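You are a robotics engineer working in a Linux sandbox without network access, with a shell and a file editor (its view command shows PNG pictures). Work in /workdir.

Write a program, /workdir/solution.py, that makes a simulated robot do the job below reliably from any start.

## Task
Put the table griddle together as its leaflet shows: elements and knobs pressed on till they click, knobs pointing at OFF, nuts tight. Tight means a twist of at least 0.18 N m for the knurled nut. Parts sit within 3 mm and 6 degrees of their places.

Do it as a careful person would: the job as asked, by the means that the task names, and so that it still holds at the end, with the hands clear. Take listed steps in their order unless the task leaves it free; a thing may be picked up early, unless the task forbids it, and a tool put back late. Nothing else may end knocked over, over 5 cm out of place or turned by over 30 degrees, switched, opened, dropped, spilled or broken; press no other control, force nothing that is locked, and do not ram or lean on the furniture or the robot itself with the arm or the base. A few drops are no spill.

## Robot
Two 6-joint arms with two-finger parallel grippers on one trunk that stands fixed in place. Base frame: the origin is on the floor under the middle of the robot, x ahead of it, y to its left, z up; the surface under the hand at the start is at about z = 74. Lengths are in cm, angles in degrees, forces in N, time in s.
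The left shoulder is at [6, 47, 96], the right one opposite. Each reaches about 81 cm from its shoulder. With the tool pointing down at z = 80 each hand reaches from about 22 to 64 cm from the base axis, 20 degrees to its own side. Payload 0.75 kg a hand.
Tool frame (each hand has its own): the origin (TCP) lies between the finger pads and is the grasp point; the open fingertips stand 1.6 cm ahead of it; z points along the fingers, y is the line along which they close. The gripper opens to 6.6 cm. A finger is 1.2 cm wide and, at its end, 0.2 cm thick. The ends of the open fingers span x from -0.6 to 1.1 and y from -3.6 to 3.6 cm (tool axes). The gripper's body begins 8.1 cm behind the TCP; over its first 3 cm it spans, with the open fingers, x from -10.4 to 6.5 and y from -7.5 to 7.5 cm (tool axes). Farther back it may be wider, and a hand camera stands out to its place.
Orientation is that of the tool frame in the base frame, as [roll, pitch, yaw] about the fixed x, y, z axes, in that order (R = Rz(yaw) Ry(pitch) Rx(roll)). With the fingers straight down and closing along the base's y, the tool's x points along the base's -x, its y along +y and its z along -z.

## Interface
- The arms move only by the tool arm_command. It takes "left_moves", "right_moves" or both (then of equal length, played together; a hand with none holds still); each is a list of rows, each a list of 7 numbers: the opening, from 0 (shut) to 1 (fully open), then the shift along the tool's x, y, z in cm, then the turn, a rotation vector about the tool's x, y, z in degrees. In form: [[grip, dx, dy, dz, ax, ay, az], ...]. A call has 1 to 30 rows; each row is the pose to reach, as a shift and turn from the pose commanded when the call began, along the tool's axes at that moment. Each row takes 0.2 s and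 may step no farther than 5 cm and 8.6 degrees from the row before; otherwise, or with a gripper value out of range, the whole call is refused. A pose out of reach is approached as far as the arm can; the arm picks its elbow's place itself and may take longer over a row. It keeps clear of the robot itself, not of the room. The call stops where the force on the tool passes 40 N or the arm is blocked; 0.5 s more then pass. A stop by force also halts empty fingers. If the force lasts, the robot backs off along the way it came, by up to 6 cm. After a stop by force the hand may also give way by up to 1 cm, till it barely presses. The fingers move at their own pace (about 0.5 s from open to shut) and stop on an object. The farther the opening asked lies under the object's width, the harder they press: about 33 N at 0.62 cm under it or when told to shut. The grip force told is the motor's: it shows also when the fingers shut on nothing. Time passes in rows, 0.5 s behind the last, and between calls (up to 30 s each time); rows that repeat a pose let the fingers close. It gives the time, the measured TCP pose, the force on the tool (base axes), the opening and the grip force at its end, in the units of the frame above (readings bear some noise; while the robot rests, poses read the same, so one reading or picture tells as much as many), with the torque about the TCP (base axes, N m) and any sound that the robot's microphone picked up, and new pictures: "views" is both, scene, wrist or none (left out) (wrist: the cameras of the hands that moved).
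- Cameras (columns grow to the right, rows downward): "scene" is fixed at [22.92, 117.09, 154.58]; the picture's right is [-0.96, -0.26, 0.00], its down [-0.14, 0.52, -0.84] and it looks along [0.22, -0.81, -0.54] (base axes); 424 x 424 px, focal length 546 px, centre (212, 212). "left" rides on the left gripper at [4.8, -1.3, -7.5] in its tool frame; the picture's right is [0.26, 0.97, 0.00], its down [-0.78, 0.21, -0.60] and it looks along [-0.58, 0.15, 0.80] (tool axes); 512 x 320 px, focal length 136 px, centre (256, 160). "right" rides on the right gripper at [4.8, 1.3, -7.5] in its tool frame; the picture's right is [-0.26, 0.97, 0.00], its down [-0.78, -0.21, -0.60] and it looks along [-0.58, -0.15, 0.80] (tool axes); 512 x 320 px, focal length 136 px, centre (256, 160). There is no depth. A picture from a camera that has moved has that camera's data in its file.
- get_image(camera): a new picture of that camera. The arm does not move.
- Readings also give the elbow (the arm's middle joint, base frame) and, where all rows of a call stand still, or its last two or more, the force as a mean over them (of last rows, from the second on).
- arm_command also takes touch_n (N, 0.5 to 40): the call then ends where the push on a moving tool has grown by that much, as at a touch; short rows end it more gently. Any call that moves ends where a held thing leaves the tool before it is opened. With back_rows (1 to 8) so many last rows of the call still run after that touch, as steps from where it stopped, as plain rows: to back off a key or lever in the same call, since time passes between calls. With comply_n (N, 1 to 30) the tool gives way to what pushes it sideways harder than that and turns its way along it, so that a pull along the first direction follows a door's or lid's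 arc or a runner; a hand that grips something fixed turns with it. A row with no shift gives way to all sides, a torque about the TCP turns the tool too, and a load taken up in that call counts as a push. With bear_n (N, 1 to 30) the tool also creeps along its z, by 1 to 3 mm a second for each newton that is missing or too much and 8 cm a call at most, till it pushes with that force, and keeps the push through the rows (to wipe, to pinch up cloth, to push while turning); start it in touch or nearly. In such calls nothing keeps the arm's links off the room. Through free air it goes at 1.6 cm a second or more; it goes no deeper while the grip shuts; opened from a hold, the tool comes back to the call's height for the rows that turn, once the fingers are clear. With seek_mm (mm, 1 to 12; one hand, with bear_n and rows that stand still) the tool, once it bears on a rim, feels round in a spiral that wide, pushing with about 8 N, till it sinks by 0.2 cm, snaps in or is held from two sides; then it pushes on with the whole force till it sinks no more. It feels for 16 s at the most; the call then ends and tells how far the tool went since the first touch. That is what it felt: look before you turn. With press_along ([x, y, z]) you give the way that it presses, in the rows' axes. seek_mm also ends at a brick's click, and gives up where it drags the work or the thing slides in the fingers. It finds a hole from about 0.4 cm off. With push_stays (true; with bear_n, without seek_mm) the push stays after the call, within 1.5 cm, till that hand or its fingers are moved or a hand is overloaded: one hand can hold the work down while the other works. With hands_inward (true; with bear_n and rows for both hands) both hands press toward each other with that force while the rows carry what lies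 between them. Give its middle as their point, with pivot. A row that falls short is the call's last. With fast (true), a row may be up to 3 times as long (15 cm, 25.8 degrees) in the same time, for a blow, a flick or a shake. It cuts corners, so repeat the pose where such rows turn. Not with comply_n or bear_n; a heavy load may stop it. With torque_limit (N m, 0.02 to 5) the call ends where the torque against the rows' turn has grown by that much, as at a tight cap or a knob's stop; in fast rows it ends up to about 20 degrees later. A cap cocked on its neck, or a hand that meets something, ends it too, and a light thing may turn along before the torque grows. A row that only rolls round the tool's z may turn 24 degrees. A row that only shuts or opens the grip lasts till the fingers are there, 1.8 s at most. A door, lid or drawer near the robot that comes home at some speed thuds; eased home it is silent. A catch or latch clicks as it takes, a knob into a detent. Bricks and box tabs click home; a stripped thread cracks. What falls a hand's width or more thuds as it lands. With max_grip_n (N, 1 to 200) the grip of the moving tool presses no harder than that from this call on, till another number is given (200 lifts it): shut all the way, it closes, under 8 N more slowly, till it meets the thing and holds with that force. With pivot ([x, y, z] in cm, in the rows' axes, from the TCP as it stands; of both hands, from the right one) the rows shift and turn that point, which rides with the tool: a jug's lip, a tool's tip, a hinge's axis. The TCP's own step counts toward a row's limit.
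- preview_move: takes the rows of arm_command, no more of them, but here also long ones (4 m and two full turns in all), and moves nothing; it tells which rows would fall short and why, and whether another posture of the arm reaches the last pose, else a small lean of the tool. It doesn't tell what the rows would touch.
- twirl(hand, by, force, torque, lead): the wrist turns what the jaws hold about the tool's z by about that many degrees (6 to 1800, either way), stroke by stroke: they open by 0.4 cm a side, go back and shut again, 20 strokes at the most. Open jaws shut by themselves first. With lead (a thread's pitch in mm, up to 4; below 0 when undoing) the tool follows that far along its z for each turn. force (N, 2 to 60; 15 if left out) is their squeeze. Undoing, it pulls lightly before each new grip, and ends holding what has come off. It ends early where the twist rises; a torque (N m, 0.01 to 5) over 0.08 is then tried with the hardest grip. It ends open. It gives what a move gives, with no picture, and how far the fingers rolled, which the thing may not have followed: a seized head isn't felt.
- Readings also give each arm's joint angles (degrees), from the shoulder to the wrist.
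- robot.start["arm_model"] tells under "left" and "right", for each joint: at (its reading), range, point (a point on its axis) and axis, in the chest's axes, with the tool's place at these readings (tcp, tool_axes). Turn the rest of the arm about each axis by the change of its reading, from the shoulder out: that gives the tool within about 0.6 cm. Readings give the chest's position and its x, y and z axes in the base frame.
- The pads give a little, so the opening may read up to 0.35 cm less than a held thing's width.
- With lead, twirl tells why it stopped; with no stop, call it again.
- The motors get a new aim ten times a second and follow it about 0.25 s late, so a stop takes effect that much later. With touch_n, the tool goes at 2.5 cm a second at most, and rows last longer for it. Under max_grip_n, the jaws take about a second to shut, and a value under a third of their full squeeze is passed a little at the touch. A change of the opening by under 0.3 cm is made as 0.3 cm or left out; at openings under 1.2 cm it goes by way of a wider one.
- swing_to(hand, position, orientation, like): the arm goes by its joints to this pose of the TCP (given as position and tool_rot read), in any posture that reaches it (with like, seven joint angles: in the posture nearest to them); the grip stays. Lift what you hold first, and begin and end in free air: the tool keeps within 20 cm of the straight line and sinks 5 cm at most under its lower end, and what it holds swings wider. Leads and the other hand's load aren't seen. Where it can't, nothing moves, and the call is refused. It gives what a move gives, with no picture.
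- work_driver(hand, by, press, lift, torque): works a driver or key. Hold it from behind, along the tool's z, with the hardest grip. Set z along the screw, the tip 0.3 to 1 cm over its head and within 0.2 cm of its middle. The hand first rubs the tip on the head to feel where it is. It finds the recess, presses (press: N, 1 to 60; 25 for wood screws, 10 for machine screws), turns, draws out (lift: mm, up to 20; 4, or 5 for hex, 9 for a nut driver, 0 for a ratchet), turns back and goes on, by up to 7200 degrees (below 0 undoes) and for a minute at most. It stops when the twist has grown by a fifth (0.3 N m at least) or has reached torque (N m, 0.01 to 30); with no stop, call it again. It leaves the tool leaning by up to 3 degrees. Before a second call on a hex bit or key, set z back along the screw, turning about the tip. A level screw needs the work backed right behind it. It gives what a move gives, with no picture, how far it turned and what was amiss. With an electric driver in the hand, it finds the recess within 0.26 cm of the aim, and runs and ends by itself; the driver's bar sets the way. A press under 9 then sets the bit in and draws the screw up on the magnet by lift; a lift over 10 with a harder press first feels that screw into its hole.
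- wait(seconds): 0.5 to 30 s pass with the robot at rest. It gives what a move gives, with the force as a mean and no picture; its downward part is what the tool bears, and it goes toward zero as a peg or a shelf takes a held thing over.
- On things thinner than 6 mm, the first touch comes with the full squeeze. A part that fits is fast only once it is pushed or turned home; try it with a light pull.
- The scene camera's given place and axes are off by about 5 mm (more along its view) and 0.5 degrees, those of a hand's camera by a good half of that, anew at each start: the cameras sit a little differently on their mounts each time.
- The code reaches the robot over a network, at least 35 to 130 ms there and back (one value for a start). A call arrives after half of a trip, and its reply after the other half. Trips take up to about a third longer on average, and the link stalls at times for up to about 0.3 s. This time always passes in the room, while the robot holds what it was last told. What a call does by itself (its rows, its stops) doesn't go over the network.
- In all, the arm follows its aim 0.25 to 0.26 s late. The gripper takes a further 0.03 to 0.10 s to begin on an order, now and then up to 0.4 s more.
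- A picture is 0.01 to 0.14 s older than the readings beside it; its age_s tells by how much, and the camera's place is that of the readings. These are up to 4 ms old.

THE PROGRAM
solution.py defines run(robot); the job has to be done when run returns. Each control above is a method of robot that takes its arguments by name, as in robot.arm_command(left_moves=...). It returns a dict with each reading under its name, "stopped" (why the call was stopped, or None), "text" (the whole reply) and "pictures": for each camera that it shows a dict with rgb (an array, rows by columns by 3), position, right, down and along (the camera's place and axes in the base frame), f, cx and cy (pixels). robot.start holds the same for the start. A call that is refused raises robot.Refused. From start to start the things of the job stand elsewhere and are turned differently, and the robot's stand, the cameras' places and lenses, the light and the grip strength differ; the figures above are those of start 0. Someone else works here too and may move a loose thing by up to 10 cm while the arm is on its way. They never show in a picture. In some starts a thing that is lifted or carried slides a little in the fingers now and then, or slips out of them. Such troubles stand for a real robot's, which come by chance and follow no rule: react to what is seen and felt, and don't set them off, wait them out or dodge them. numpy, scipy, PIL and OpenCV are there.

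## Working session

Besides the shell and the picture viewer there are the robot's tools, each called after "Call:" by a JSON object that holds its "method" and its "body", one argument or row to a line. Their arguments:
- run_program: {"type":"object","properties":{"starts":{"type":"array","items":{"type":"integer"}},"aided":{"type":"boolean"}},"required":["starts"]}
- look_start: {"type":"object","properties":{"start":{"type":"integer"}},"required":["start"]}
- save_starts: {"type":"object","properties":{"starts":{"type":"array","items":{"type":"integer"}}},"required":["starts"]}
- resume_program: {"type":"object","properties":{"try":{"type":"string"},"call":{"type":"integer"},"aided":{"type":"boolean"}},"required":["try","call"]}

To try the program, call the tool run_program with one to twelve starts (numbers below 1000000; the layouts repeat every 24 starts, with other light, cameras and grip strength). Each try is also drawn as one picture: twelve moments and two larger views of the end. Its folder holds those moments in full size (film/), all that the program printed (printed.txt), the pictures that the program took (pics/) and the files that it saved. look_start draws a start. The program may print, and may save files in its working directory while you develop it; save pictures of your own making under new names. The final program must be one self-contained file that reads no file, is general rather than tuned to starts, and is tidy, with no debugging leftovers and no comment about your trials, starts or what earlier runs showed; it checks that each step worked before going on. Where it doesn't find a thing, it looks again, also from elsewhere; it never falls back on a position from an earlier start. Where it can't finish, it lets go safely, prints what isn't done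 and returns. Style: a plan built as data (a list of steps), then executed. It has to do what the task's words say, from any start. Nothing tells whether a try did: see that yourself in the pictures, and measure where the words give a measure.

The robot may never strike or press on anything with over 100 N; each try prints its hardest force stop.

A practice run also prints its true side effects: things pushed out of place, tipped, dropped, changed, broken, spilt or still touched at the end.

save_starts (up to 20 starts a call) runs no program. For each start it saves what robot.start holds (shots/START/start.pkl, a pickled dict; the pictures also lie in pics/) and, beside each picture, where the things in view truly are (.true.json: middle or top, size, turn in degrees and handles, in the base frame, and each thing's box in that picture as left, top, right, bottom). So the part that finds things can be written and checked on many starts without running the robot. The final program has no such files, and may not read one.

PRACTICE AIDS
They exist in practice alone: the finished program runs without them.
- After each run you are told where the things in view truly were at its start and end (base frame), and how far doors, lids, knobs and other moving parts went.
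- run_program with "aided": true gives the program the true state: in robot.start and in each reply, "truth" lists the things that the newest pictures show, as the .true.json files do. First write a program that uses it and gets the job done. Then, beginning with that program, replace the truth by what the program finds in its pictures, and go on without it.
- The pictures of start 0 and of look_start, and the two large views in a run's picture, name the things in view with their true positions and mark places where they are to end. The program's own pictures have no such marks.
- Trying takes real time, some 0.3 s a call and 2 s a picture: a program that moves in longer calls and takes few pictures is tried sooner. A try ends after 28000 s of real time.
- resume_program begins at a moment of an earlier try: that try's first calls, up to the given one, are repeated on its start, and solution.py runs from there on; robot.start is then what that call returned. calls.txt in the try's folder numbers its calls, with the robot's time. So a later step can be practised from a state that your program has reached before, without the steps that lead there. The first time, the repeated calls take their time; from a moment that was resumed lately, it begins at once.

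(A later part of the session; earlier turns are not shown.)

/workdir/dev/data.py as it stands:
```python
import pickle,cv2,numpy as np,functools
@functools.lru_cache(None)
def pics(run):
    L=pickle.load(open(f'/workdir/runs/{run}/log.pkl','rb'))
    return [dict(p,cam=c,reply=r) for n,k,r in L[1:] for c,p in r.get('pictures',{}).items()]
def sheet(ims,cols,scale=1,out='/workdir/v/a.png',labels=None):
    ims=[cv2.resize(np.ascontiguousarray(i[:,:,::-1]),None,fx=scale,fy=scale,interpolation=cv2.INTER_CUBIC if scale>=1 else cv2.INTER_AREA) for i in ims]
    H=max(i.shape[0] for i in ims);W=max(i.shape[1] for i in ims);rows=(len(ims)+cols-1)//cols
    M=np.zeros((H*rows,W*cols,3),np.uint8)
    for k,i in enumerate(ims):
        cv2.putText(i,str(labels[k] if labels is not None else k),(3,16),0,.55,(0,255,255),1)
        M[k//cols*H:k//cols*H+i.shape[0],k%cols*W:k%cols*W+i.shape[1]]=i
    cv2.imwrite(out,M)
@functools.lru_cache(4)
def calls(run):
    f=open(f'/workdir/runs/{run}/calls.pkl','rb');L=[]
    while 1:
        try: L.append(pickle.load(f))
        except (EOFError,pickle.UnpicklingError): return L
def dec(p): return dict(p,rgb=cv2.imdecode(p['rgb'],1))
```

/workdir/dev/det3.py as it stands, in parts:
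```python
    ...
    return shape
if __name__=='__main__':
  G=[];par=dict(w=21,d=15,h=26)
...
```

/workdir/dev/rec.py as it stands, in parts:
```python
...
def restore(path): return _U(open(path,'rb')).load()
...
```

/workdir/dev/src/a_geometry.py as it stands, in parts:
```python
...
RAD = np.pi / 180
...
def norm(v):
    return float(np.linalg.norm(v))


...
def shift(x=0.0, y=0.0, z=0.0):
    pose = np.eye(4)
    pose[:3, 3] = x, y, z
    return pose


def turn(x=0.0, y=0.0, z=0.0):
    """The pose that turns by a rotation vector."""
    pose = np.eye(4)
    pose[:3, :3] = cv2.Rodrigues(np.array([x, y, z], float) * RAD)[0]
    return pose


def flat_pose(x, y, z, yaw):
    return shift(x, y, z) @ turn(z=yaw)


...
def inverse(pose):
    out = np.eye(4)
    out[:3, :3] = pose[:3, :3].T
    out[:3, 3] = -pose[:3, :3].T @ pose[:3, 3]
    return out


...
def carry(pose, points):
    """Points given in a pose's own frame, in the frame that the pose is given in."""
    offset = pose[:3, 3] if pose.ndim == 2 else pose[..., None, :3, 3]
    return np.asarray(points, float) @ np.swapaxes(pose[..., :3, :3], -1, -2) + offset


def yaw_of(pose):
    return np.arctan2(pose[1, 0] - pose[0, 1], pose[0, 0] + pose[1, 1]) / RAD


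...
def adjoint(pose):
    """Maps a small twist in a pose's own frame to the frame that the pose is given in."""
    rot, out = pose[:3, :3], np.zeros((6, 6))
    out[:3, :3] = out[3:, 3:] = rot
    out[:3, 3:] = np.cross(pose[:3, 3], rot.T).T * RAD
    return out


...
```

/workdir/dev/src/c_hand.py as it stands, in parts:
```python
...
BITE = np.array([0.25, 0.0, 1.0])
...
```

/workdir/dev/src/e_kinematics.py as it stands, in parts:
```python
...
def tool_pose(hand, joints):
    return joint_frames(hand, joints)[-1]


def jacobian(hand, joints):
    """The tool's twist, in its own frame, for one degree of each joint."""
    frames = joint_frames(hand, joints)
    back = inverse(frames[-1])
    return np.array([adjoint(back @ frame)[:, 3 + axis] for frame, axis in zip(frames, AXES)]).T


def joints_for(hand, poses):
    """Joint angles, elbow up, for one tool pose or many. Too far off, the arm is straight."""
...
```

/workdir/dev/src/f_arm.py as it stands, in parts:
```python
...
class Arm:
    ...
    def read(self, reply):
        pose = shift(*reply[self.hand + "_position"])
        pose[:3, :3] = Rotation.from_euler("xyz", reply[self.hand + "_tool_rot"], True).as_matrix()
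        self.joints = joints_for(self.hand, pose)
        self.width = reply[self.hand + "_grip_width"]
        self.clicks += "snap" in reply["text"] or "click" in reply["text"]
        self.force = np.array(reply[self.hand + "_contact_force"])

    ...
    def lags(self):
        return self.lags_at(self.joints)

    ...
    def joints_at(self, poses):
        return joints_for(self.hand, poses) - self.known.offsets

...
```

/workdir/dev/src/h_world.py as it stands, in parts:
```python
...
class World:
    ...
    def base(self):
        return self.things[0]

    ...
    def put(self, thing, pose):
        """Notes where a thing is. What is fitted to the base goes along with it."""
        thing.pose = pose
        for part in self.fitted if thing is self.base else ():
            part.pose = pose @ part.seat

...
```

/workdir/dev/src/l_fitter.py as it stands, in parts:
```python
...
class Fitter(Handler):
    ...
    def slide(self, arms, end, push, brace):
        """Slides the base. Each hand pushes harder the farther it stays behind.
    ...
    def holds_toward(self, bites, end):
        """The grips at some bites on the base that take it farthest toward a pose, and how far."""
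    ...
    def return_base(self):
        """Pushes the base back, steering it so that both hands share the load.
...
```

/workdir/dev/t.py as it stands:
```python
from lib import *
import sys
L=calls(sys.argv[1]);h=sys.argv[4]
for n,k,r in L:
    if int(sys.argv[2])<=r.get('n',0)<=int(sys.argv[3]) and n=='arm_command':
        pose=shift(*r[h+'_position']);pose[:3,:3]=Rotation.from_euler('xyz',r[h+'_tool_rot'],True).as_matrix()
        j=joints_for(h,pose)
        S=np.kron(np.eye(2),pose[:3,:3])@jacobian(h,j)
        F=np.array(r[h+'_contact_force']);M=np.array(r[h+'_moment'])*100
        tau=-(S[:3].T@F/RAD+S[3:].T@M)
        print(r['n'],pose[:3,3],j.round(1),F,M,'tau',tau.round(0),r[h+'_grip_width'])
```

```bash
cd /workdir/dev; python t.py 033_start63 862 876 right | sed 's/  */ /g; s/\[ /[/g'; echo; python t.py 033_start63 862 876 left| sed 's/  */ /g; s/\[ /[/g'; echo;  python t.py 033_start65 961 972 right| sed 's/  */ /g; s/\[ /[/g'
```

```text
862 [29.63 -22.6 82.36] [45.3 12.8 123.2 1.5 42. 1.8] [-0.2 -0.2 2. ] [0. 6. -1.] tau [1. 60. 27. -4. -9. -1.] 3.0
863 [29.63 -22.69 79.32] [45.3 17.4 124.4 1.3 36.3 2.2] [-0.3 -0.2 1.9] [-7. 9. 1.] tau [-4. 47. 10. -1. -17. 1.] 3.0
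864 [30.24 -22.14 79.26] [45.3 18.6 122.4 1.3 37.3 2.1] [-2.6 -2.8 1. ] [10. -7. 0.] tau [3. -17. -134. 1. -64. 0.] 3.0
865 [31.65 -21.67 79.67] [44.2 19.2 120.1 1.3 37.9 -0.8] [-12.1 -8.4 0.5] [-27. 19. 2.] tau [-93. -252. -643. -21. -323. 2.] 3.09
866 [32.36 -21.52 79.65] [43.6 20.2 118.3 1.3 39.1 -1.2] [-17.9 -12.3 4. ] [9. 23. 3.] tau [-135. -214. -838. -52. -437. 2.] 3.17
867 [33.75 -21.23 79.69] [42.4 21.5 116. 1.4 39.5 -2.4] [-15.7 -8.8 3.8] [4. 22. 3.] tau [-163. -155. -669. -59. -361. 2.] 3.14
868 [34.99 -21.02 79.69] [41.4 22.8 113.5 1.5 40.5 -4.4] [-12. -8.1 0.2] [-9. 23. 7.] tau [-84. -250. -617. -21. -310. 6.] 3.15
869 [35.13 -21.02 79.66] [41.2 23.7 112. 1.6 42.7 -4.5] [-30. -19. 13.9] [8. -28. -4.] tau [-222. -5. -1128. -62. -668. -3.] 3.16
870 [35.96 -20.85 79.67] [40.7 24.7 110. 1.3 43.8 -5.4] [-23. -16.1 9. ] [7. -15. -2.] tau [-117. -82. -936. -32. -538. -2.] 3.18
871 [36.66 -20.48 79.68] [40.4 25.5 108.5 1.4 44. -5.5] [-1.5 -0.4 2.4] [3. 7. 0.] tau [-28. 71. -7. -14. -30. -0.] 3.12
872 [36.68 -20.5 79.66] [40.3 25.5 108.7 1.4 43.7 -5.6] [-19.7 -11.2 6.3] [-16. -20. -6.] tau [-172. -104. -765. -41. -436. -5.] 3.09
873 [37.97 -20.22 79.65] [39.4 26.8 106.3 1.6 44.2 -7.3] [-19.9 -12.6 7. ] [-3. -26. -2.] tau [-128. -72. -767. -24. -442. -1.] 3.1
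874 [38.74 -20.22 79.63] [38.7 28. 104.1 1.8 46. -9.1] [-26.9 -17.1 10.8] [8. -1. -3.] tau [-158. -56. -1016. -50. -621. -3.] 3.14
875 [39.46 -20.08 79.61] [38.3 28.9 102.4 1.7 46.8 -9.8] [-22.8 -13.6 6.6] [8. -4. 2.] tau [-161. -140. -885. -46. -514. 2.] 3.14
876 [40.14 -19.96 79.63] [37.9 29.7 100.8 1.6 47.4 -10.3] [-22.6 -14.6 7.2] [6. -5. 9.] tau [-122. -118. -881. -25. -523. 9.] 3.14

862 [29.62 4.8 79.44] [-61.4 37.8 86. 1.8 55.3 -14.9] [-0.3 1. 1.6] [11. 1. -1.] tau [-10. 50. -7. -8. -30. -1.] 2.97
863 [29.57 4.83 79.35] [-61.4 37.8 86.1 1.8 55.2 -14.9] [-0.2 0.5 1.6] [7. 2. -2.] tau [-1. 61. 14. -4. -17. -2.] 2.97
864 [30.12 4.1 79.49] [-61.3 39.2 83.1 1.8 57. -14.6] [-3.7 4.3 1.7] [-10. -9. -2.] tau [57. 5. -143. 17. -97. -2.] 2.97
865 [31.46 4.09 79.97] [-60. 39.3 81.9 1.9 57. -12.9] [-12.6 6.1 -3.2] [9. 21. -20.] tau [405. -364. -514. 138. -248. -20.] 3.06
866 [32.2 4.23 80.16] [-59.2 39.5 81.1 2. 57.5 -12.6] [-13.6 9.7 -1.7] [6. 6. -17.] tau [345. -336. -592. 112. -312. -17.] 3.08
867 [33.55 4.51 80.25] [-57.7 40. 80. 2. 57.7 -11.8] [-12.6 8.5 -1.2] [-7. -2. -11.] tau [312. -273. -511. 104. -269. -11.] 3.05
868 [34.53 4.76 80.3 ] [-56.6 40.4 79. 2. 58.2 -11.2] [-8.7 4.5 -1.5] [8. 10. -6.] tau [245. -223. -349. 85. -182. -6.] 3.04
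869 [34.7 4.76 80.3 ] [-56.5 40.9 78.1 1.9 59.1 -10.8] [-14.8 10.2 2.5] [-2. -6. -17.] tau [349. -129. -503. 107. -324. -17.] 3.05
870 [35.42 4.94 80.27] [-55.6 41.4 77.1 1.8 59.6 -10. ] [-17.5 9.5 2.2] [-3. 15. -19.] tau [476. -172. -554. 163. -355. -19.] 3.11
871 [36.51 5.29 80.38] [-54.4 41.8 76.2 1.9 59.8 -9.4] [-2.4 0.8 1. ] [-13. 1. 0.] tau [76. 30. -32. 33. -29. 1.] 3.0
872 [36.56 5.35 80.33] [-54.4 41.8 76.3 2. 59.8 -9.4] [-15. 6.4 3.9] [7. 22. -25.] tau [454. -35. -387. 148. -290. -25.] 3.06
873 [37.68 5.59 80.27] [-53.3 42.5 75.1 2.1 59.9 -9.5] [-15.2 7.9 3.2] [-9. 3. -19.] tau [398. -70. -428. 130. -296. -18.] 3.05
874 [38.13 5.63 80.25] [-52.9 43.1 74. 2.3 60.6 -9.5] [-13.3 8. 2.5] [0. 12. -15.] tau [308. -103. -422. 105. -290. -15.] 3.08
875 [38.77 5.81 80.23] [-52.1 43.5 73.1 1.9 60.9 -8.3] [-13.9 5.5 0.9] [11. 11. -12.] tau [404. -171. -421. 132. -269. -12.] 3.08
876 [39.3 5.93 80.25] [-51.6 43.9 72.4 1.9 61.2 -8.1] [-14.2 8.8 2.9] [6. 8. -11.] tau [301. -104. -452. 99. -319. -11.] 3.08

961 [23.95 -19.45 82.34] [56.1 20.7 112. 1.5 62.7 7.7] [1.5 0.2 2.1] [-15. 5. 2.] tau [36. 67. 60. 24. -7. 0.] 2.97
962 [23.65 -19.6 79.11] [56.3 25.1 113.1 1.8 57.9 7.3] [-0.7 -0.2 3.2] [-14. 10. -2.] tau [-14. 78. 6. -11. -46. -2.] 2.97
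963 [24.07 -19.26 79.06] [56.1 26. 111.6 1.7 58.8 7.4] [-2.8 -4.7 4. ] [15. -10. 0.] tau [7. 58. -149. 6. -109. 0.] 2.97
964 [24.58 -18.97 79.4 ] [55.8 26.3 110.1 1.3 60.2 6.8] [-18.7 -17.4 4.1] [17. -35. -2.] tau [-199. -242. -922. -81. -467. -7.] 3.08
965 [25.4 -18.55 79.58] [55.3 27.1 108.1 0.9 61.4 6.9] [-25.8 -23.2 11.7] [46. -65. -17.] tau [-267. -77. -1109. -129. -639. -23.] 3.08
966 [25.75 -18.38 79.61] [54.9 27.6 107. 0.9 62.1 6.5] [-25.7 -22.2 12.3] [37. -77. -22.] tau [-275. -38. -1058. -128. -627. -32.] 3.08
967 [26.01 -18.26 79.59] [54.8 28.2 106.2 0.8 62.7 6.4] [-25. -23.3 14.5] [62. -97. -29.] tau [-223. 65. -1007. -110. -617. -39.] 3.08
968 [26.09 -18.22 79.62] [54.7 28.4 105.7 0.7 63.3 6.4] [-23.1 -19.8 13.1] [37. -92. -30.] tau [-237. 60. -891. -113. -557. -44.] 3.08
969 [26.11 -18.21 79.62] [54.7 28.4 105.6 0.7 63.3 6.5] [-21.4 -19. 13.6] [25. -78. -26.] tau [-208. 87. -835. -96. -547. -39.] 3.04
970 [26.13 -18.19 79.62] [54.7 28.5 105.6 0.7 63.3 6.5] [-21.4 -19.2 11.7] [47. -72. -34.] tau [-196. 32. -856. -112. -524. -41.] 3.04
971 [26.21 -18.18 79.62] [54.6 28.5 105.5 0.7 63.3 6.4] [-22.5 -18. 18.2] [30. -107. -21.] tau [-264. 273. -734. -104. -550. -40.] 3.04
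972 [26.41 -18.09 79.62] [54.5 28.9 104.8 0.5 63.8 6.2] [-23.7 -21.9 12.1] [67. -91. -37.] tau [-201. 18. -959. -116. -567. -45.] 3.04
```

```bash
cd /workdir/dev; cat lagfit.py | head -40; cat > t.py <<'E'
from lib import *
import sys
def go(run,h):
    L=calls(run);cmd=None;out=[]
    for n,k,r in L:
        if n.startswith('data') or n in('get_image','start'): continue
        pose=shift(*r[h+'_position']);pose[:3,:3]=Rotation.from_euler('xyz',r[h+'_tool_rot'],True).as_matrix()
        if n=='swing_to' and k['hand']==h:
            cmd=shift(*k['position']);cmd[:3,:3]=Rotation.from_euler('xyz',k['orientation'],True).as_matrix()
        elif n=='twirl' and k['hand']==h: cmd=None
        elif n=='arm_command' and h+'_moves' in k:
            if r['stopped']: cmd=None
            elif cmd is not None:
                row=np.array(k[h+'_moves'][-1][1:]);s=shift(*row[:3]);s[:3,:3]=Rotation.from_rotvec(row[3:],True).as_matrix();cmd=cmd@s
                j=joints_for(h,pose);S=np.kron(np.eye(2),pose[:3,:3])@jacobian(h,j)
                F=np.array(r[h+'_contact_force']);M=np.array(r[h+'_moment'])*100
                out.append((r['n'],joints_for(h,cmd)-j,-(S[:3].T@F/RAD+S[3:].T@M)))
    return out
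for h in ('right','left'):
  o=go('033_start63',h)
  for n,d,t in o:
    if 863<=n<=871: print(n,d,t.round(0),(t/d).round(0))
E
python t.py | sed 's/  */ /g; s/\[ /[/g'
```

```text
from lib import *
import re,sys
D=[]
for ri,run in enumerate(sorted(os.path.basename(p) for a in sys.argv[1:] for p in glob.glob(f'../runs/{a}*'))):
    C={r['n']:(k,r) for nm,k,r in calls(run) if nm=='arm_command'};load=0;L=open(f'../runs/{run}/log.txt').read().split('\n')
    for i,l in enumerate(L):
        if ' pick ' in l: load=0;first=1
        if ' gripped ' in l: load=1
        if ' hold ' in l: load=0
        if ' approach ' in l and not load:
            n=int(l.split()[1][1:]);v=[np.array(x.split(),float) for x in re.findall(r'\[([-0-9. ]+)\]',l)]
            k,r=C[n];h='left' if 'left_moves' in k else 'right'
            T=shift(*r[h+'_position']);T[:3,:3]=Rotation.from_euler('xyz',r[h+'_tool_rot'],True).as_matrix();q=joints_for(h,T)
            fr=joint_frames(h,q);rad=[norm((f[:3,3]-SHOULDERS[h])[:2]) for f in fr]
            D.append(np.r_[ri,h=='left',first,q,v[0],v[1],rad[2],rad[3],rad[5]]);first=0
D=np.array(D);np.save('lag.npy',D);print(len(D))
for lo in range(25,65,5):
    m=(D[:,22]>=lo)&(D[:,22]<lo+5)
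    for f in (1,0):
        mm=m&(D[:,2]==f)
        if mm.sum()>1: print('wrist r',lo,'first',f,mm.sum(),'sh %.0f'%D[mm,4].mean(),'lag',D[mm,16:20].mean(0)[[0,1,3]],D[mm,16:20].std(0)[[0,1,3]],'ez %.2f %.2f'%(D[mm,11].mean(),D[mm,11].std()),'exy %.2f'%np.linalg.norm(D[mm,9:11],axis=1).mean())
863 [-0.09 -0.07 -0.18 0.17 -0.05 -0.13] [-4. 47. 10. -1. -17. 1.] [41. -665. -55. -7. 351. -6.]
864 [-0.06 -0.26 -0.53 0.18 0.16 -0.11] [3. -17. -134. 1. -64. 0.] [-50. 67. 253. 5. -395. -1.]
865 [-1.19 -0.96 -1.46 -0.33 -1.74 1.34] [-93. -252. -643. -21. -323. 2.] [78. 263. 441. 65. 185. 1.]
866 [-1.47 -0.61 -1.9 -0.28 -1.8 0.3 ] [-135. -214. -838. -52. -437. 2.] [92. 354. 441. 187. 242. 6.]
867 [-1.28 -0.57 -1.99 -0.38 -1.2 0.14] [-163. -155. -669. -59. -361. 2.] [127. 271. 337. 155. 302. 13.]
868 [-1.06 -0.64 -1.92 -0.48 -1.14 0.75] [-84. -250. -617. -21. -310. 6.] [79. 393. 321. 45. 273. 8.]
869 [-1.63 -0.16 -2.86 -0.55 -2.14 -0.4 ] [-222. -5. -1128. -62. -668. -3.] [136. 29. 395. 113. 312. 8.]
870 [-1.06 -0.47 -1.93 -0.11 -2.16 -0.13] [-117. -82. -936. -32. -538. -2.] [111. 174. 486. 289. 249. 13.]
864 [0.34 -0.33 -0.34 -0.18 -0.18 0.06] [57. 5. -143. 17. -97. -2.] [170. -16. 426. -92. 536. -29.]
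865 [3.35 -1.26 -1.07 0.82 -0.96 -0.83] [405. -364. -514. 138. -248. -20.] [121. 288. 481. 168. 258. 24.]
866 [3.4 -0.79 -1.17 0.63 -0.98 -0.49] [345. -336. -592. 112. -312. -17.] [101. 423. 507. 179. 317. 35.]
867 [2.89 -0.66 -1.08 0.67 -0.64 -0.57] [312. -273. -511. 104. -269. -11.] [108. 411. 475. 155. 421. 19.]
868 [2.45 -0.5 -1.2 0.57 -0.44 -0.54] [245. -223. -349. 85. -182. -6.] [100. 443. 291. 150. 416. 11.]
869 [2.9 -0.32 -1.48 0.47 -0.7 -0.32] [349. -129. -503. 107. -324. -17.] [120. 408. 340. 224. 464. 53.]
870 [4.1 -0.56 -1.26 1.08 -1.16 -0.81] [476. -172. -554. 163. -355. -19.] [116. 306. 440. 151. 306. 23.]
```

```bash
cd /workdir/dev; sed -n 1,60p src/c_parts.py; grep -n "def slide_path" -A12 src/*.py; cat lib.py | head -30
```

```text
# --------------------------------------------------------------------------------------
# The griddle's parts. Each has its origin under its middle; the base's y runs to its rear.
# --------------------------------------------------------------------------------------

TABLE = 74.0
DECK, LEDGE, WELL, BRACKET, GROOVE, SOCKET, FLOOR = 5.8, 5.2, 4.4, 4.4, 4.4, 3.4, 2.25
BAY, MIDDLE, STUD = 6.305, 2.05, 16.0
SPINDLES = ((2.1, -7.55), (-3.7, -7.55), (-9.5, -7.55))


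def base_shape():
    shape = Shape(step=0.3)
    shape.rect(-14.1, 14.1, -9.85, 9.85, DECK)
    shape.rect(-14.1, 14.1, -9.85, 9.85, 1.6, BRIGHT)
    shape.rect(-12.6, 12.6, -4.255, 8.35, DECK)
    shape.rect(-12.6, 12.6, -3.65, 6.745, FLOOR, weight=0.5)
    shape.rect(-12.58, 12.58, 8.93, 9.28, DECK, DARK)
    shape.rect(7.31, 12.67, -8.845, -5.245, DECK)
    shape.rect(7.31, 12.67, -8.845, -5.245, WELL, weight=0.5)
    for solid in ((-14.1, 14.1, -9.85, 9.85, 1.6, FLOOR), (-14.1, 14.1, -9.85, -4.255, 1.6, WELL),
                  (-14.1, 7.31, -9.85, -4.255, 1.6, DECK), (6, 14.1, -9.85, -8.845, 1.6, DECK),
                  (6, 14.1, -5.245, -4.255, 1.6, DECK), (12.67, 14.1, -9.85, -4.255, 1.6, DECK),
                  (-14.1, 14.1, 8.35, 9.85, 1.6, DECK), (-14.1, 14.1, 6.745, 9.85, 1.6, LEDGE),
                  (-14.1, 14.1, -4.8, -3.65, 1.6, LEDGE), (-0.107, 0.107, -4.255, 8.35, 1.6, 5.74)):
        shape.solid(*solid)
    for y in (-3.65, 6.745):
        shape.line((-12.6, y, LEDGE), (12.6, y, LEDGE))
    for side in (-1, 1):
        bay = side * BAY
        shape.solid(side * 12.6, side * 14.1, -5.0, 9.85, 1.6, DECK)
        shape.line((side * 0.107, -4.255, 5.74), (side * 0.107, 8.35, 5.74))
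        shape.rect(*sorted((side * 13.17, side * 13.54)), -4.02, 8.12, DECK, DARK)
        shape.rect(bay - 3.65, bay + 3.65, -2.5, -0.68, 2.8, weight=0.3)
        shape.rect(bay - 3.83, bay + 3.83, -2.69, -0.49, 2.8, weight=0.3)
        shape.box(bay - 1.88, bay + 1.88, 4.06, 6.23, FLOOR, SOCKET)
        shape.rect(bay - 0.35, bay + 0.35, 7.2, 7.9, LEDGE, DARK, 2)
        for end in (-1, 1):
            shape.cylinder(bay + end * 0.9, 5.155, 0.23, SOCKET, 4.05, DARK, 0.6, 1)
            shape.cylinder(side * STUD, MIDDLE + end * 3.2, 0.29, BRACKET, 5.1, weight=0.5)
        shape.cylinder(side * STUD, MIDDLE, 0.3, BRACKET, 6.9, weight=0.5)
        shape.solid(side * 14.1, side * 17.55, -2.7, 6.8, 4.1, BRACKET)
        shape.line((side * 17.55, -2.7, BRACKET), (side * 17.55, 6.8, BRACKET))
        for y in (-2.7, 6.8):
            shape.line((side * 14.1, y, BRACKET), (side * 17.55, y, BRACKET))
    for x, y in SPINDLES:
        shape.ring(x, y, 5.9, 0.915, DARK, 2)
        shape.rect(x - 0.13, x + 0.13, -5.7, -5.2, DECK, DARK)
        shape.cylinder(x, y, 0.3, DECK, 6.78, weight=0.5)
    return shape


def slab_shape(x, y, height, tone=EITHER, holes=(), hole_tone=EITHER, step=0.25):
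    shape = Shape(tone, step)
    shape.box(-x, x, -y, y, 0, height, foot=1 if tone else 0.5)
    for hole in holes:
        shape.ring(0, hole, height, 0.345, hole_tone, 1.5)
    return shape


def plate_shape(ribbed):
src/i_planner.py:119:def slide_path(start, end, step=2.5):
src/i_planner.py-120-    """Poses of the base on its way over the table; its ends move by a step at most."""
src/i_planner.py-121-    swing, way = wrap(yaw_of(end) - yaw_of(start)), (end - start)[:2, 3]
src/i_planner.py-122-    count = int((norm(way) + abs(swing) * RAD * 14) / step) + 1
src/i_planner.py-123-    return [flat_pose(*(start[:2, 3] + part * way), start[2, 3], yaw_of(start) + part * swing)
src/i_planner.py-124-            for part in np.linspace(0, 1, count + 1)[1:]]
src/i_planner.py-125-
src/i_planner.py-126-
src/i_planner.py-127-def in_the_way(world, end):
src/i_planner.py-128-    """The things that the base would hit, or leave no room to grip, on its way to a pose."""
src/i_planner.py-129-    backs = np.array([inverse(pose) for pose in slide_path(world.base.pose, end, 4)])
src/i_planner.py-130-    body = np.array([(14.1, 9.85, 0), (17.55, 4.75, MIDDLE)])
src/i_planner.py-131-    found = []
import os,glob
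os.environ['OMP_NUM_THREADS']=os.environ['OPENBLAS_NUM_THREADS']='1'
for _f in sorted(glob.glob('/workdir/dev/src/[a-y]_*.py')): exec(compile(open(_f).read(),_f,'exec'))
exec(open("/workdir/dev/rec.py").read())
from data import *
import time
np.set_printoptions(precision=2,suppress=True,linewidth=170)
def draw(pic,items,scale=3,crop=None,gamma=.8):
    im=cv2.resize((255*np.minimum(pic.rgb/255,1)**gamma).astype(np.uint8),None,fx=scale,fy=scale,interpolation=cv2.INTER_CUBIC)
    for it in items:
        o=Outline(pic,*it)
        for p,t in zip(o.pixels,o.tones):
            x,y=(p*scale-.5).astype(int); im[y:y+2,x:x+2]=(0,255,0) if t==0 else (255,0,0) if t<0 else (0,128,255)
    if crop is not None: x0,y0,x1,y1=[int(max(0,c)*scale) for c in crop]; im=im[y0:y1,x0:x1]
    return im
class Replay:
    """moves return the readings that went with the next recorded picture"""
    def __init__(s,run):
        L=calls(run);fix=lambda r:dict(r,pictures={c:dec(p) for c,p in r.get('pictures',{}).items()})
        s.start=fix(L[0][2]);s.seq=[];last=s.start;s._n=0;s.fix=fix
        for n,k,r in L[1:]:
            if n=='get_image': s.seq.append((last,r))
            elif 'clock' in r: last=r
    def get_image(s,camera): r=s.seq.pop(0)[1];s._n=r.get('n',0);return s.fix(r)
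    def arm_command(s,**k): return s.seq[0][0]
    swing_to=arm_command
def topmap(world,extra=(),sc=5):
    im=np.full((75*sc,120*sc,3),40,np.uint8);P=lambda p:np.c_[(60-p[:,1])*sc,(90-p[:,0])*sc].astype(np.int32)
    cv2.polylines(im,[P(carry(world.corner,[(60,0,0),(0,0,0),(0,-120,0)]))],0,(255,255,255))
    for s in SHOULDERS.values():
```

```bash
cd /workdir/dev; cat > pushsim.py <<'E'
from lib import *
import lib,sys
KT=np.array([110,440,410,160,300,20.])
class Sim:
    class Refused(Exception): pass
    def __init__(s,arms,base,mu,fric,muf,seed):
        s.arms=arms;s.q=[a.joints.copy() for a in arms];s.cmd=[tool_pose(a.hand,a.aim) for a in arms]
        s.b=np.array([*base[:2,3],yaw_of(base)]);s.mu=mu;s.W=fric/mu;s.muf=muf;s.rng=np.random.default_rng(seed)
        s.loc=[carry(inverse(base)@tool_pose(a.hand,a.joints),BITE) for a in arms];s.z=[l[2]+base[2,3] for l in s.loc]
        s.F=np.zeros((2,3));s.tau=np.zeros((2,6));s.peak=0;s.n=0;s.z0=list(s.z);s.err=0
    def sub(s,aims):
        R=turn(z=s.b[2])[:3,:3];J=[];p=[];G=[];c=[]
        for i,a in enumerate(s.arms):
            T=tool_pose(a.hand,s.q[i]);J.append(T[:3,:3]@(adjoint(shift(*-BITE))@jacobian(a.hand,s.q[i]))[:3]);p.append(carry(T,BITE))
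            r=R@s.loc[i];c.append(np.r_[s.b[:2]+r[:2],s.z[i]])
            g=np.zeros((3,17));g[:,6*i:6*i+6]=J[i];g[0,12]=g[1,13]=-1;g[:2,14]=-np.array([-r[1],r[0]])*RAD;g[2,15+i]=-1;G.append(g)
        feet=[R@(x,y,0) for x in(-12,12) for y in(-8,8)];A=np.array([[1,f[0],f[1]] for f in feet]).T
        kc=120;d=np.zeros(17)+1e-2
        for it in range(25):
            H=np.zeros((17,17));g0=np.zeros(17)
            load=np.array([s.W,s.W*1.0,0.])
            for i,a in enumerate(s.arms):
                sl=slice(6*i,6*i+6);K=KT*RAD;H[sl,sl]+=np.diag(K);g0[sl]+=K*(aims[i]-s.q[i])
                H+=kc*G[i].T@G[i];g0-=kc*G[i].T@(p[i]-c[i])
                f=(np.array([14,250,80,20,40,3])+0.12*np.abs(s.tau[i]))*RAD;H[sl,sl]+=np.diag(f/(np.abs(d[sl])+1e-3))
                H[15+i,15+i]+=s.muf*norm(s.F[i,:2])/(abs(d[15+i])+5e-4)
                r=c[i][:2]-s.b[:2];load+=np.r_[-s.F[i,2],-s.F[i,2]*r+4.5*s.F[i,:2]]
            N=np.maximum(np.linalg.pinv(A)@load,0)
            for f,n in zip(feet,N):
                B=np.zeros((2,17));B[0,12]=B[1,13]=1;B[:,14]=np.array([-f[1],f[0]])*RAD;H+=s.mu*n*B.T@B/(norm(B@d)+5e-4)
            d=np.linalg.solve(H+np.eye(17)*0.3*np.r_[np.ones(12)*.3,3,3,.2,1,1],g0)
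            for i in range(2): s.F[i]+=0.4*(kc*(p[i]-c[i]+G[i]@d)-s.F[i]);s.tau[i]=KT*(aims[i]-s.q[i]-d[6*i:6*i+6])
        for i in range(2): s.q[i]+=d[6*i:6*i+6];s.z[i]+=d[15+i]
        s.b+=d[12:15]
    def reading(s,i):
        a=s.arms[i];T=tool_pose(a.hand,s.q[i]);S=np.kron(np.eye(2),T[:3,:3])@jacobian(a.hand,s.q[i]);S[:3]/=RAD
        return T,-np.linalg.solve(S.T,s.tau[i]-np.r_[0,150,0,0,0,0])[:3]
    def arm_command(s,**k):
        s.n+=1;start=list(s.cmd);stopped=None
        for row in range(len(k['left_moves'])):
            new=[]
            for a,c0 in zip(s.arms,start):
                r=np.array(k[a.hand+'_moves'][row][1:]);T=shift(*r[:3]);T[:3,:3]=Rotation.from_rotvec(r[3:],True).as_matrix();new.append(c0@T)
            if max(norm((x-y)[:3,3]) for x,y in zip(new,s.cmd))>5: raise s.Refused('far')
            for part in(.5,1):
                s.sub([(1-part)*joints_for(a.hand,o)+part*joints_for(a.hand,n)+a.lags.mean(axis=0) for a,o,n in zip(s.arms,s.cmd,new)])
            s.cmd=new;f=max(norm(s.reading(i)[1]) for i in range(2));s.peak=max(s.peak,f)
            e=max(norm((s.reading(i)[0]-new[i])[:3,3]) for i in range(2));s.err=max(s.err,e)
            if f>40: stopped=f'stopped in row {row+1}: force'
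            elif e>6: stopped=f'stopped in row {row+1}: blocked'
            elif s.rng.random()<0.02: stopped=f'stopped in row {row+1}: the held thing left the tool'
            if stopped:
                s.cmd=[tool_pose(a.hand,q-a.lags.mean(axis=0)) for a,q in zip(s.arms,s.q)];s.sub(list(map(np.copy,s.q)));break
        r=dict(text='',stopped=stopped)
        for i,a in enumerate(s.arms):
            T,F=s.reading(i);h=a.hand
            r.update({h+'_position':T[:3,3],h+'_tool_rot':Rotation.from_matrix(T[:3,:3]).as_euler('xyz',True),h+'_grip_width':3,h+'_contact_force':F+s.rng.normal(0,.04*norm(F),3)})
        return r
def trial(state,mu,fric,muf,level=0,seed=0):
    w=restore(state)[0];lib.LOGLEVEL=level;res=[]
    def move_base(bites,end,take,push,brace):
        if len(bites)<2: res.append('single');return
        grips,far=w.holds_toward(bites,end)
        for a,g in grips.items():
            a.known.offsets[:]=0;a.joints=a.joints_at(w.world.base.pose@g.pose);a.aim=a.joints-a.lags.mean(axis=0);a.opening=3;a.force=np.zeros(3)
        sim=Sim(w.arms,w.world.base.pose,mu,fric,muf,seed+len(res))
        for a in w.arms:a.robot=sim
        why='ok'
        try: w.slide(list(bites),far,push,brace)
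        except Trouble as t: why=str(t)[-8:]
        w.world.put(w.world.base,flat_pose(*sim.b[:2],74,sim.b[2]))
        res.append(f'{why} n{sim.n} pk{sim.peak:.0f} e{sim.err:.1f} rise{np.subtract(sim.z,sim.z0).round(1)}')
    w.move_base=move_base;w.return_base();b=w.world.base
    print(state[8:19],mu,fric,muf,(b.pose-b.home)[:2,3].round(1),round(yaw_of(b.pose)-yaw_of(b.home)),*res,sep=' | ')
if __name__=='__main__':
    if len(sys.argv)>1: trial(f'../runs/{sys.argv[1]}/state_23.pkl',*map(float,sys.argv[2:5]),2)
    else:
        for st in('033_start64','033_start65','033_start62'):
            for mu,fric,muf in((0.8,28,.6),(1.2,30,.6),(1.2,30,1.0),(1.0,36,.6)):
                trial(f'../runs/{st}/state_23.pkl',mu,fric,muf,-1)
E
grep -n "offsets" src/d_vision.py src/e_kinematics.py | head; timeout 300 python pushsim.py 033_start63 1.1 28 0.6 | grep -v inf | sed 's/  */ /g; s/\[ /[/g' | cut -c1-150 | head -30
```

```text
src/d_vision.py:161:        offsets = steps[2:-2] + 0.25 * (before - after) / np.minimum(before + after - 2 * peak, -1e-6)
src/d_vision.py:163:        strength = strength / (strength + EDGE_LEVEL) * np.exp(-0.5 * (offsets / width) ** 2)
src/d_vision.py:165:        return np.where(strength[pick] > 0, offsets[pick], 0), strength[pick]
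src/d_vision.py:212:        offsets, strength = outline.nearest_edges(width)
src/d_vision.py:217:        step = np.linalg.solve(information + prior, weighted @ offsets - prior @ away)
src/d_vision.py:221:               len(offsets), float(np.sqrt(away @ prior @ away)), information)
src/e_kinematics.py:76:    offsets: np.ndarray = field(default_factory=lambda: np.zeros(6))
src/e_kinematics.py:79:        return tool_pose(self.hand, joints + self.offsets) @ self.mount
src/e_kinematics.py:83:    """Fits joint offsets and the poses of landmarks on the table to what the cameras saw.
src/e_kinematics.py:92:        pull[:12] = -prior[:12] * np.concatenate([calibrations[hand].offsets for hand in HANDS])
hold left 0.1 [-14.4 -10.15 4.35] 0.0
hold right 0.04 [14.4 -10.15 4.35] 0.0
slide 30 [-0.11 -0.16 -0.04 9.52 -1.26 -16.72 10.96 -2.22] [0.69 -0.27 0.03 8.45 3.68 -24.07 -13.23 3.14]
slide 29 [-0.47 -0.18 -0.07 9.53 -1.75 -14.54 12.27 -2.75] [0.47 -0.29 0.03 9.42 3.38 -24.69 -14.65 -1.05]
slide 28 [-0.53 -0.05 -0.13 9.16 -2.26 -15.81 13.46 -3.37] [0.33 -0.17 0.03 9.62 3.01 -25.94 -15.23 -1.69]
slide 27 [-0.54 0.05 -0.15 9.01 -2.44 -15.42 16.63 -4.06] [0.32 -0.07 0.04 9.09 2.75 -25.5 -16.28 1.11]
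slide 26 [-0.58 0.03 -0.17 8.89 -2.43 -18.02 15.5 -4.02] [0.47 -0.09 0.04 8.48 2.67 -28.07 -15.68 0.58]
slide 25 [-0.64 -0.03 -0.18 9.16 -2.39 -18.7 17.75 -4.75] [0.71 -0.15 0.05 7.5 2.45 -26.54 -16.38 2.77]
slide 24 [-0.72 -0.07 -0.18 9.14 -2.55 -17.04 17.54 -4.74] [0.92 -0.21 0.06 7.22 2.25 -26.05 -18.08 0.85]
slide 23 [-0.8 -0.1 -0.19 9.08 -2.83 -18.24 16.46 -5.26] [1.08 -0.24 0.07 7.17 1.97 -31.72 -15.81 3.32]
slide 23 [-1. -0.12 -0.22 9.82 -3. -14.71 10.33 -2.89] [0.89 -0.22 0.05 6.07 1.41 -21.81 -11.77 0.27]
hold left 0.1 [-14.4 -10.15 4.35] 0.0
hold right 0.03 [14.4 -10.15 4.35] 0.0
slide 23 [-0.3 -0.18 -0.06 9.46 -1.28 -16.49 12.71 -3.19] [0.63 -0.31 -0.01 8.62 3.22 -23.47 -12.71 2.71]
slide 21 [-0.95 -0.36 -0.15 8.95 -1.86 -17.37 15.46 -4.84] [0.74 -0.54 0. 9.73 2.91 -30.02 -16.22 0.12]
slide 20 [-0.94 -0.18 -0.22 9.03 -2.58 -19.8 13.71 -4.77] [0.73 -0.35 0.01 8.54 2.01 -28.72 -14.3 0.88]
slide 19 [-0.89 -0.13 -0.23 8.65 -3.06 -16.69 16.75 -4.79] [0.96 -0.31 0.02 8.02 1.54 -32.45 -15.4 2.45]
slide 18 [-0.94 -0.13 -0.24 9.32 -3.28 -18.58 16.93 -4.01] [1.25 -0.33 0.03 6.57 0.97 -31.26 -14.85 4.56]
slide 18 [-1.1 -0.17 -0.25 9.65 -3.62 -14.26 12.14 -2.85] [1.14 -0.35 0.02 6. 0.47 -26.69 -14.13 1.49]
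slide 18 [-1.11 -0.05 -0.31 8.54 -4.27 -10.74 10.45 -3.89] [0.92 -0.19 0.04 6.85 0.19 -21.99 -8.99 4.3 ]
hold left 0.12 [-14.4 -10.15 4.41] 6.0
hold right 0.03 [14.4 -10.15 4.35] 0.0
slide 18 [-0.4 -0.16 -0.06 9.4 -1.38 -15.37 12.09 -3.77] [0.61 -0.3 -0.01 8.75 2.86 -24.55 -13. 1.54]
slide 17 [-0.93 -0.27 -0.31 8.9 -1.88 -13.67 10.24 -2.74] [0.53 -0.44 -0.01 9.55 2.54 -29.5 -14.43 -1.73]
slide 16 [-0.93 -0.13 -0.4 8.71 -2.45 -15.69 12.54 -1.1 ] [0.63 -0.3 0. 8.43 1.89 -30.77 -17.03 -1.66]
slide 15 [-0.95 -0.11 -0.4 9.09 -2.67 -17.12 14.6 -3.14] [0.97 -0.3 0.02 6.66 1.41 -28.1 -16.83 1.24]
slide 14 [-0.96 -0.11 -0.4 8.86 -3.03 -18.08 16.1 -3.31] [1.31 -0.32 0.04 6.34 1.07 -30.92 -19.95 5.7 ]
slide 14 [-1.1 -0.15 -0.41 9.7 -3.23 -14.69 12.34 -0.6 ] [1.23 -0.34 0.03 5.08 0.58 -27.71 -14.41 1.37]
slide 14 [-1.15 -0.15 -0.41 8.83 -3.76 -12.74 11.37 -3.44] [1.17 -0.34 0.03 5.75 0.28 -28.16 -14.87 4.05]
slide 14 [-1.17 -0.13 -0.42 8.07 -4.26 -10.8 10.55 -3.72] [1.11 -0.32 0.03 6.03 -0.05 -26.38 -8.93 2.9 ]
```

```bash
cd /workdir/dev; sed -i '/^for h in/,$d' t.py; cp t.py aims.py; cat >> t.py <<'E'
for run in ('033_start63','033_start65'):
 for h in ('right','left'):
  o=go(run,h);D=np.array([x[1] for x in o]);T=np.array([x[2] for x in o])
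  print(run,h,len(o))
  for j in (0,1,2,3,4):
    qs=np.percentile(D[:,j],[0,1,3,10,20,35,50,65,80,90,97,99,100]);s=''
    for a,b in zip(qs,qs[1:]):
        m=(D[:,j]>=a)&(D[:,j]<=b);s+=' %.2f:%.0f'%(D[m,j].mean(),T[m,j].mean())
    print(' j',j+1,s)
E
python t.py
```

```text
033_start63 right 380
 j 1  -1.39:-153 -0.81:-69 -0.28:-5 -0.17:-5 -0.10:0 -0.05:1 -0.00:5 0.05:2 0.11:13 0.29:11 0.84:89 1.11:128
 j 2  -2.70:-94 -2.55:-67 -2.28:-91 -1.80:-71 -1.14:54 -0.90:-8 -0.55:52 -0.32:78 -0.09:94 0.23:382 0.83:758 1.88:1293
 j 3  -2.17:-838 -1.19:-309 -0.74:-86 -0.52:-29 -0.34:-13 -0.22:-13 -0.13:36 -0.01:59 0.15:87 0.59:350 1.23:605 1.53:820
 j 4  -0.51:-23 -0.38:-15 -0.29:-9 -0.19:-1 -0.08:-3 -0.02:-1 0.05:-2 0.12:3 0.21:6 0.33:10 0.48:15 0.74:69
 j 5  -1.96:-491 -0.87:-195 -0.53:-66 -0.33:-21 -0.21:-8 -0.12:-10 -0.02:-1 0.08:7 0.20:31 0.43:86 0.77:254 1.17:319
033_start63 left 296
 j 1  -4.81:-573 -4.55:-522 -1.76:-198 -0.17:-20 -0.10:-9 -0.04:-5 0.03:-6 0.14:6 0.22:7 0.32:22 1.58:157 3.62:408
 j 2  -2.85:-65 -2.50:-135 -2.30:-115 -1.79:-75 -1.13:47 -0.92:-0 -0.49:64 -0.32:87 -0.19:111 -0.01:238 0.44:693 1.27:999
 j 3  -1.45:-225 -1.27:-231 -1.07:-136 -0.84:-55 -0.68:12 -0.57:-6 -0.42:16 -0.20:33 0.02:87 0.27:332 0.59:304 1.13:491
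 j 4  -1.37:-193 -1.18:-176 -0.69:-70 -0.31:-6 -0.16:-2 -0.08:-1 -0.01:2 0.07:0 0.15:1 0.31:3 0.63:46 0.87:99
 j 5  -1.03:-305 -0.73:-144 -0.47:-56 -0.30:-41 -0.14:-18 0.01:-21 0.11:-4 0.24:27 0.37:24 0.51:69 0.68:127 0.78:180
033_start65 right 386
 j 1  -3.41:-412 -2.74:-324 -0.63:-58 -0.16:-2 -0.08:0 -0.01:0 0.04:3 0.12:8 0.18:8 0.51:40 2.18:215 2.32:267
 j 2  -2.63:-116 -2.43:-106 -2.09:-100 -1.54:-41 -1.05:72 -0.77:-13 -0.52:22 -0.27:84 -0.10:92 0.15:238 1.16:949 2.60:1581
 j 3  -2.68:-1033 -2.10:-681 -1.34:-207 -0.80:-53 -0.63:32 -0.50:2 -0.36:-3 -0.16:28 0.16:200 0.77:524 1.14:633 1.77:1056
 j 4  -1.00:-118 -0.88:-122 -0.52:-35 -0.23:3 -0.11:-3 -0.00:0 0.07:1 0.16:-1 0.30:2 0.55:53 0.94:126 1.47:174
 j 5  -1.93:-545 -1.50:-425 -0.62:-113 -0.35:-51 -0.19:-24 -0.05:-11 0.07:2 0.23:38 0.41:89 0.64:234 1.00:172 1.85:339
033_start65 left 391
 j 1  -3.01:-370 -2.65:-303 -2.21:-251 -0.42:-32 -0.16:-6 -0.08:5 -0.01:4 0.05:7 0.15:1 0.30:8 3.16:351 5.98:650
 j 2  -2.82:-18 -2.47:-110 -2.10:-103 -1.63:-59 -1.13:61 -0.90:-26 -0.56:1 -0.27:75 -0.13:111 0.08:210 0.53:647 1.20:1025
 j 3  -2.02:-307 -1.58:-348 -1.26:-280 -0.93:-60 -0.64:-29 -0.48:-3 -0.36:21 -0.18:65 0.05:109 0.49:278 0.88:525 1.26:453
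 j 4  -1.09:-128 -0.95:-119 -0.71:-82 -0.37:-19 -0.20:-2 -0.10:-2 -0.03:-1 0.06:1 0.17:1 0.34:5 1.00:119 1.74:228
 j 5  -1.35:-256 -0.92:-146 -0.53:-92 -0.29:-91 -0.09:-10 0.03:8 0.14:-13 0.27:6 0.41:38 0.58:80 0.79:77 0.99:279
```

```bash
cd /workdir/dev; sed -n 127,207p src/i_planner.py; cat src/m_plan.py
```

```text
def in_the_way(world, end):
    """The things that the base would hit, or leave no room to grip, on its way to a pose."""
    backs = np.array([inverse(pose) for pose in slide_path(world.base.pose, end, 4)])
    body = np.array([(14.1, 9.85, 0), (17.55, 4.75, MIDDLE)])
    found = []
    for thing in world.things[1:]:
        if thing.seat is not None or norm((thing.pose - end)[:2, 3]) > 42:
            continue
        checks = [(carry(backs @ thing.pose, thing.kind.shape.samples[::4, :3]), 1.2)]
        for x, y, _, yaw, width, _ in thing.kind.bites[:1] if thing.home is None else ():
            fingers = np.outer((-0.5, 0.5), (0, width if thing.kind.period else 0, 0))
            checks.append((carry(backs[-1] @ thing.pose @ flat_pose(x, y, 0, yaw), fingers), 2.9))
        if any(((np.abs(points[..., :1]) < body[:, 0] + margin)
                & (np.abs(points[..., 1:2] - body[:, 2]) < body[:, 1] + margin)).any() for points, margin in checks):
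            found.append(thing)
    return found


@cache
def stands(facing):
    """A grid of poses for the base, near the robot."""
    return np.array([flat_pose(x, y, TABLE, 90 * facing + yaw) for x in np.arange(33, 52, 1.2)
                     for y in np.arange(-12, 9, 1.5) for yaw in range(-30, 31, 5)])


@dataclass(eq=False)
class Seat:
    """Where a part belongs, in the base's frame."""
    name: str
    pose: np.ndarray

    @cache
    def grips(self):
        """The easy grips for which there is room at the seat."""
        kind, base = KINDS[self.name], Thing("base", shift(50, 0, TABLE))
        grips = [grip for grip in kind.grips() if grip.cost < (0.01 if kind.fixing == "screw" else 3.5)]
        tools = np.array([raised(base.pose @ self.pose @ grip.pose, kind.drop(grip.pose)) for grip in grips])
        room = np.isfinite(crowding(Relief([base]), tools, grips[0].width + 0.2, 0.3))
        return list(itertools.compress(grips, room))[::1 if kind.period else 3]

    def reach(self, arm, poses):
        """What it costs an arm to get here, with the base at each of some poses."""
        return (grip_costs(arm, poses @ self.pose, self.grips()) + [grip.cost for grip in self.grips()]).min(axis=1)

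    @cache
    def reach_at_stands(self, arm, facing):
        return self.reach(arm, stands(facing))

    def costs(self, arms, world, facing):
        """What it costs to bring a part here with the base where it is, and at each of the stands."""
        by_arm = []
        for arm in arms:
            away = min(norm((thing.pose[:3, 3] - SHOULDERS[arm.hand])[:2]) for thing in world.loose(self.name))
            by_arm.append(np.r_[self.reach(arm, world.base.pose[None]), self.reach_at_stands(arm, facing)]
                          + (away > 68) * KINDS[self.name].bulk * HOP_COST)
        return np.minimum(np.min(by_arm, axis=0), 200)


def work_poses(arms, world, stages):
    """Where the base could stand for the first stage, and where for the last: the best first, no two alike."""
    facing, corners = np.sign(world.base.pose[1, 0]), [(x, y, 0) for x in (-14.1, 14.1) for y in (-9.85, 9.85)]
    poses = np.r_[[world.base.pose], stands(facing)]
    usable = np.r_[True, world.in_work_area(carry(poses[1:], corners), 0.5).all(axis=1)]
    poses = poses[usable]
    costs, *earlier = (sum(seat.costs(arms, world, facing)[usable] for seat in seats) for seats in stages[::-1])
    last = costs.argmin()
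    for slides, more in enumerate(earlier, 1):
        costs = more + np.minimum(costs, costs.min() + SLIDE_COST * slides)
    costs[1:] += SLIDE_COST
    waiting, given = [(costs[0], 0, [])], []
    for k in 1 + np.argsort(costs[1:]):
        while waiting and waiting[0][0] <= costs[k]:
            cost, best, bulky = heapq.heappop(waiting)
            ends = carry(poses[best], corners)
            if not any(bulky == other and np.abs(ends - there).max() < 4 for there, other in given):
                given.append((ends, bulky))
                note(1, "work pose", poses[best][:2, 3], yaw_of(poses[best]), cost, costs[best], costs.min(), costs[0])  #D
                yield poses[best], poses[last if stages[1:] else best]
        things = in_the_way(world, poses[k])
        heapq.heappush(waiting, (costs[k] + sum(0.6 * thing.kind.bulk ** 2 for thing in things), k,
                                 [thing for thing in things if thing.kind.bulk > 2]))
# --------------------------------------------------------------------------------------
# The plan: the leaflet's steps in their order, each part with its seat in the base's frame.
# --------------------------------------------------------------------------------------


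def make_plan(base):
    """The steps of the job. Between its stages the base may be drawn to where room has come free."""
    left, right = sides = np.sign(base.pose[1, 0]) * np.array([1, -1])
    stages = [
        [Seat("ceramic rest", shift(side * BAY, -1.59, FLOOR)) for side in sides]
        + [Seat("heating element", shift(right * BAY, 5.155, SOCKET))],
        [Seat("heating element", shift(left * BAY, 5.155, SOCKET))],
        [Seat("ribbed plate", shift(-6.33, MIDDLE, LEDGE)), Seat("flat plate", shift(6.33, MIDDLE, LEDGE))]
        + [Seat("lock pin", shift(side * 6.32, 7.56, 4.1)) for side in sides]
        + [Seat("side handle", shift(side * STUD, MIDDLE, BRACKET)) for side in sides]
        + [Seat("knurled nut", shift(side * STUD, MIDDLE, DECK)) for side in sides]
        + [Seat("short guard", flat_pose(side * 13.355, MIDDLE, GROOVE, 90)) for side in sides]
        + [Seat("long guard", shift(0, 9.105, GROOVE)), Seat("grease cup", shift(9.99, -7.045, WELL))]
        + [Seat("knob", shift(x, y, 5.95)) for x, y in SPINDLES]]
    plan = []
    for k, seats in enumerate(stages):
        plan.append(("draw the base within reach", Fitter.draw_base, (stages[k:],)))
        plan += [(f"fit a {seat.name}", Fitter.fit, (seat.name, seat.pose)) for seat in seats]
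    return plan + [("push the base back", Fitter.return_base, ()),
                   ("put the pin block back", Fitter.return_block, ())]


def run(robot):
    robot = Rec(robot)  #D
    if "RESUME" in globals(): Fitter.__init__ = Fitter.survey = lambda *a: None  #D
    fitter = Fitter(robot)
    plan = [("the whole job", None, ())]
    fitter, done = resume(robot, RESUME) if "RESUME" in globals() else (fitter, 1)  #D
    try:
        fitter.survey()
        plan = make_plan(fitter.world.base)
        del plan[:done - 1]  #D
        while plan:
            checkpoint(fitter, 25 - len(plan))  #D
            if 25 - len(plan) == globals().get("LAST"): return  #D
            _, action, arguments = plan[0]
            action(fitter, *arguments)
            plan.pop(0)
        note(0, "== all done, cpu", _time.process_time())  #D
    except (Trouble, robot.Refused) as trouble:
        print(f"Stopped, because {trouble}. Not done:", "; ".join(step[0] for step in plan))
        note(0, "STOPPED", trouble)  #D
        with suppress(Trouble, robot.Refused):
            fitter.empty_hands()
    for arm in fitter.arms:
        with suppress(Trouble, robot.Refused):
            if arm.load:
                fitter.let_go(arm)
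            fitter.park(arm)
```

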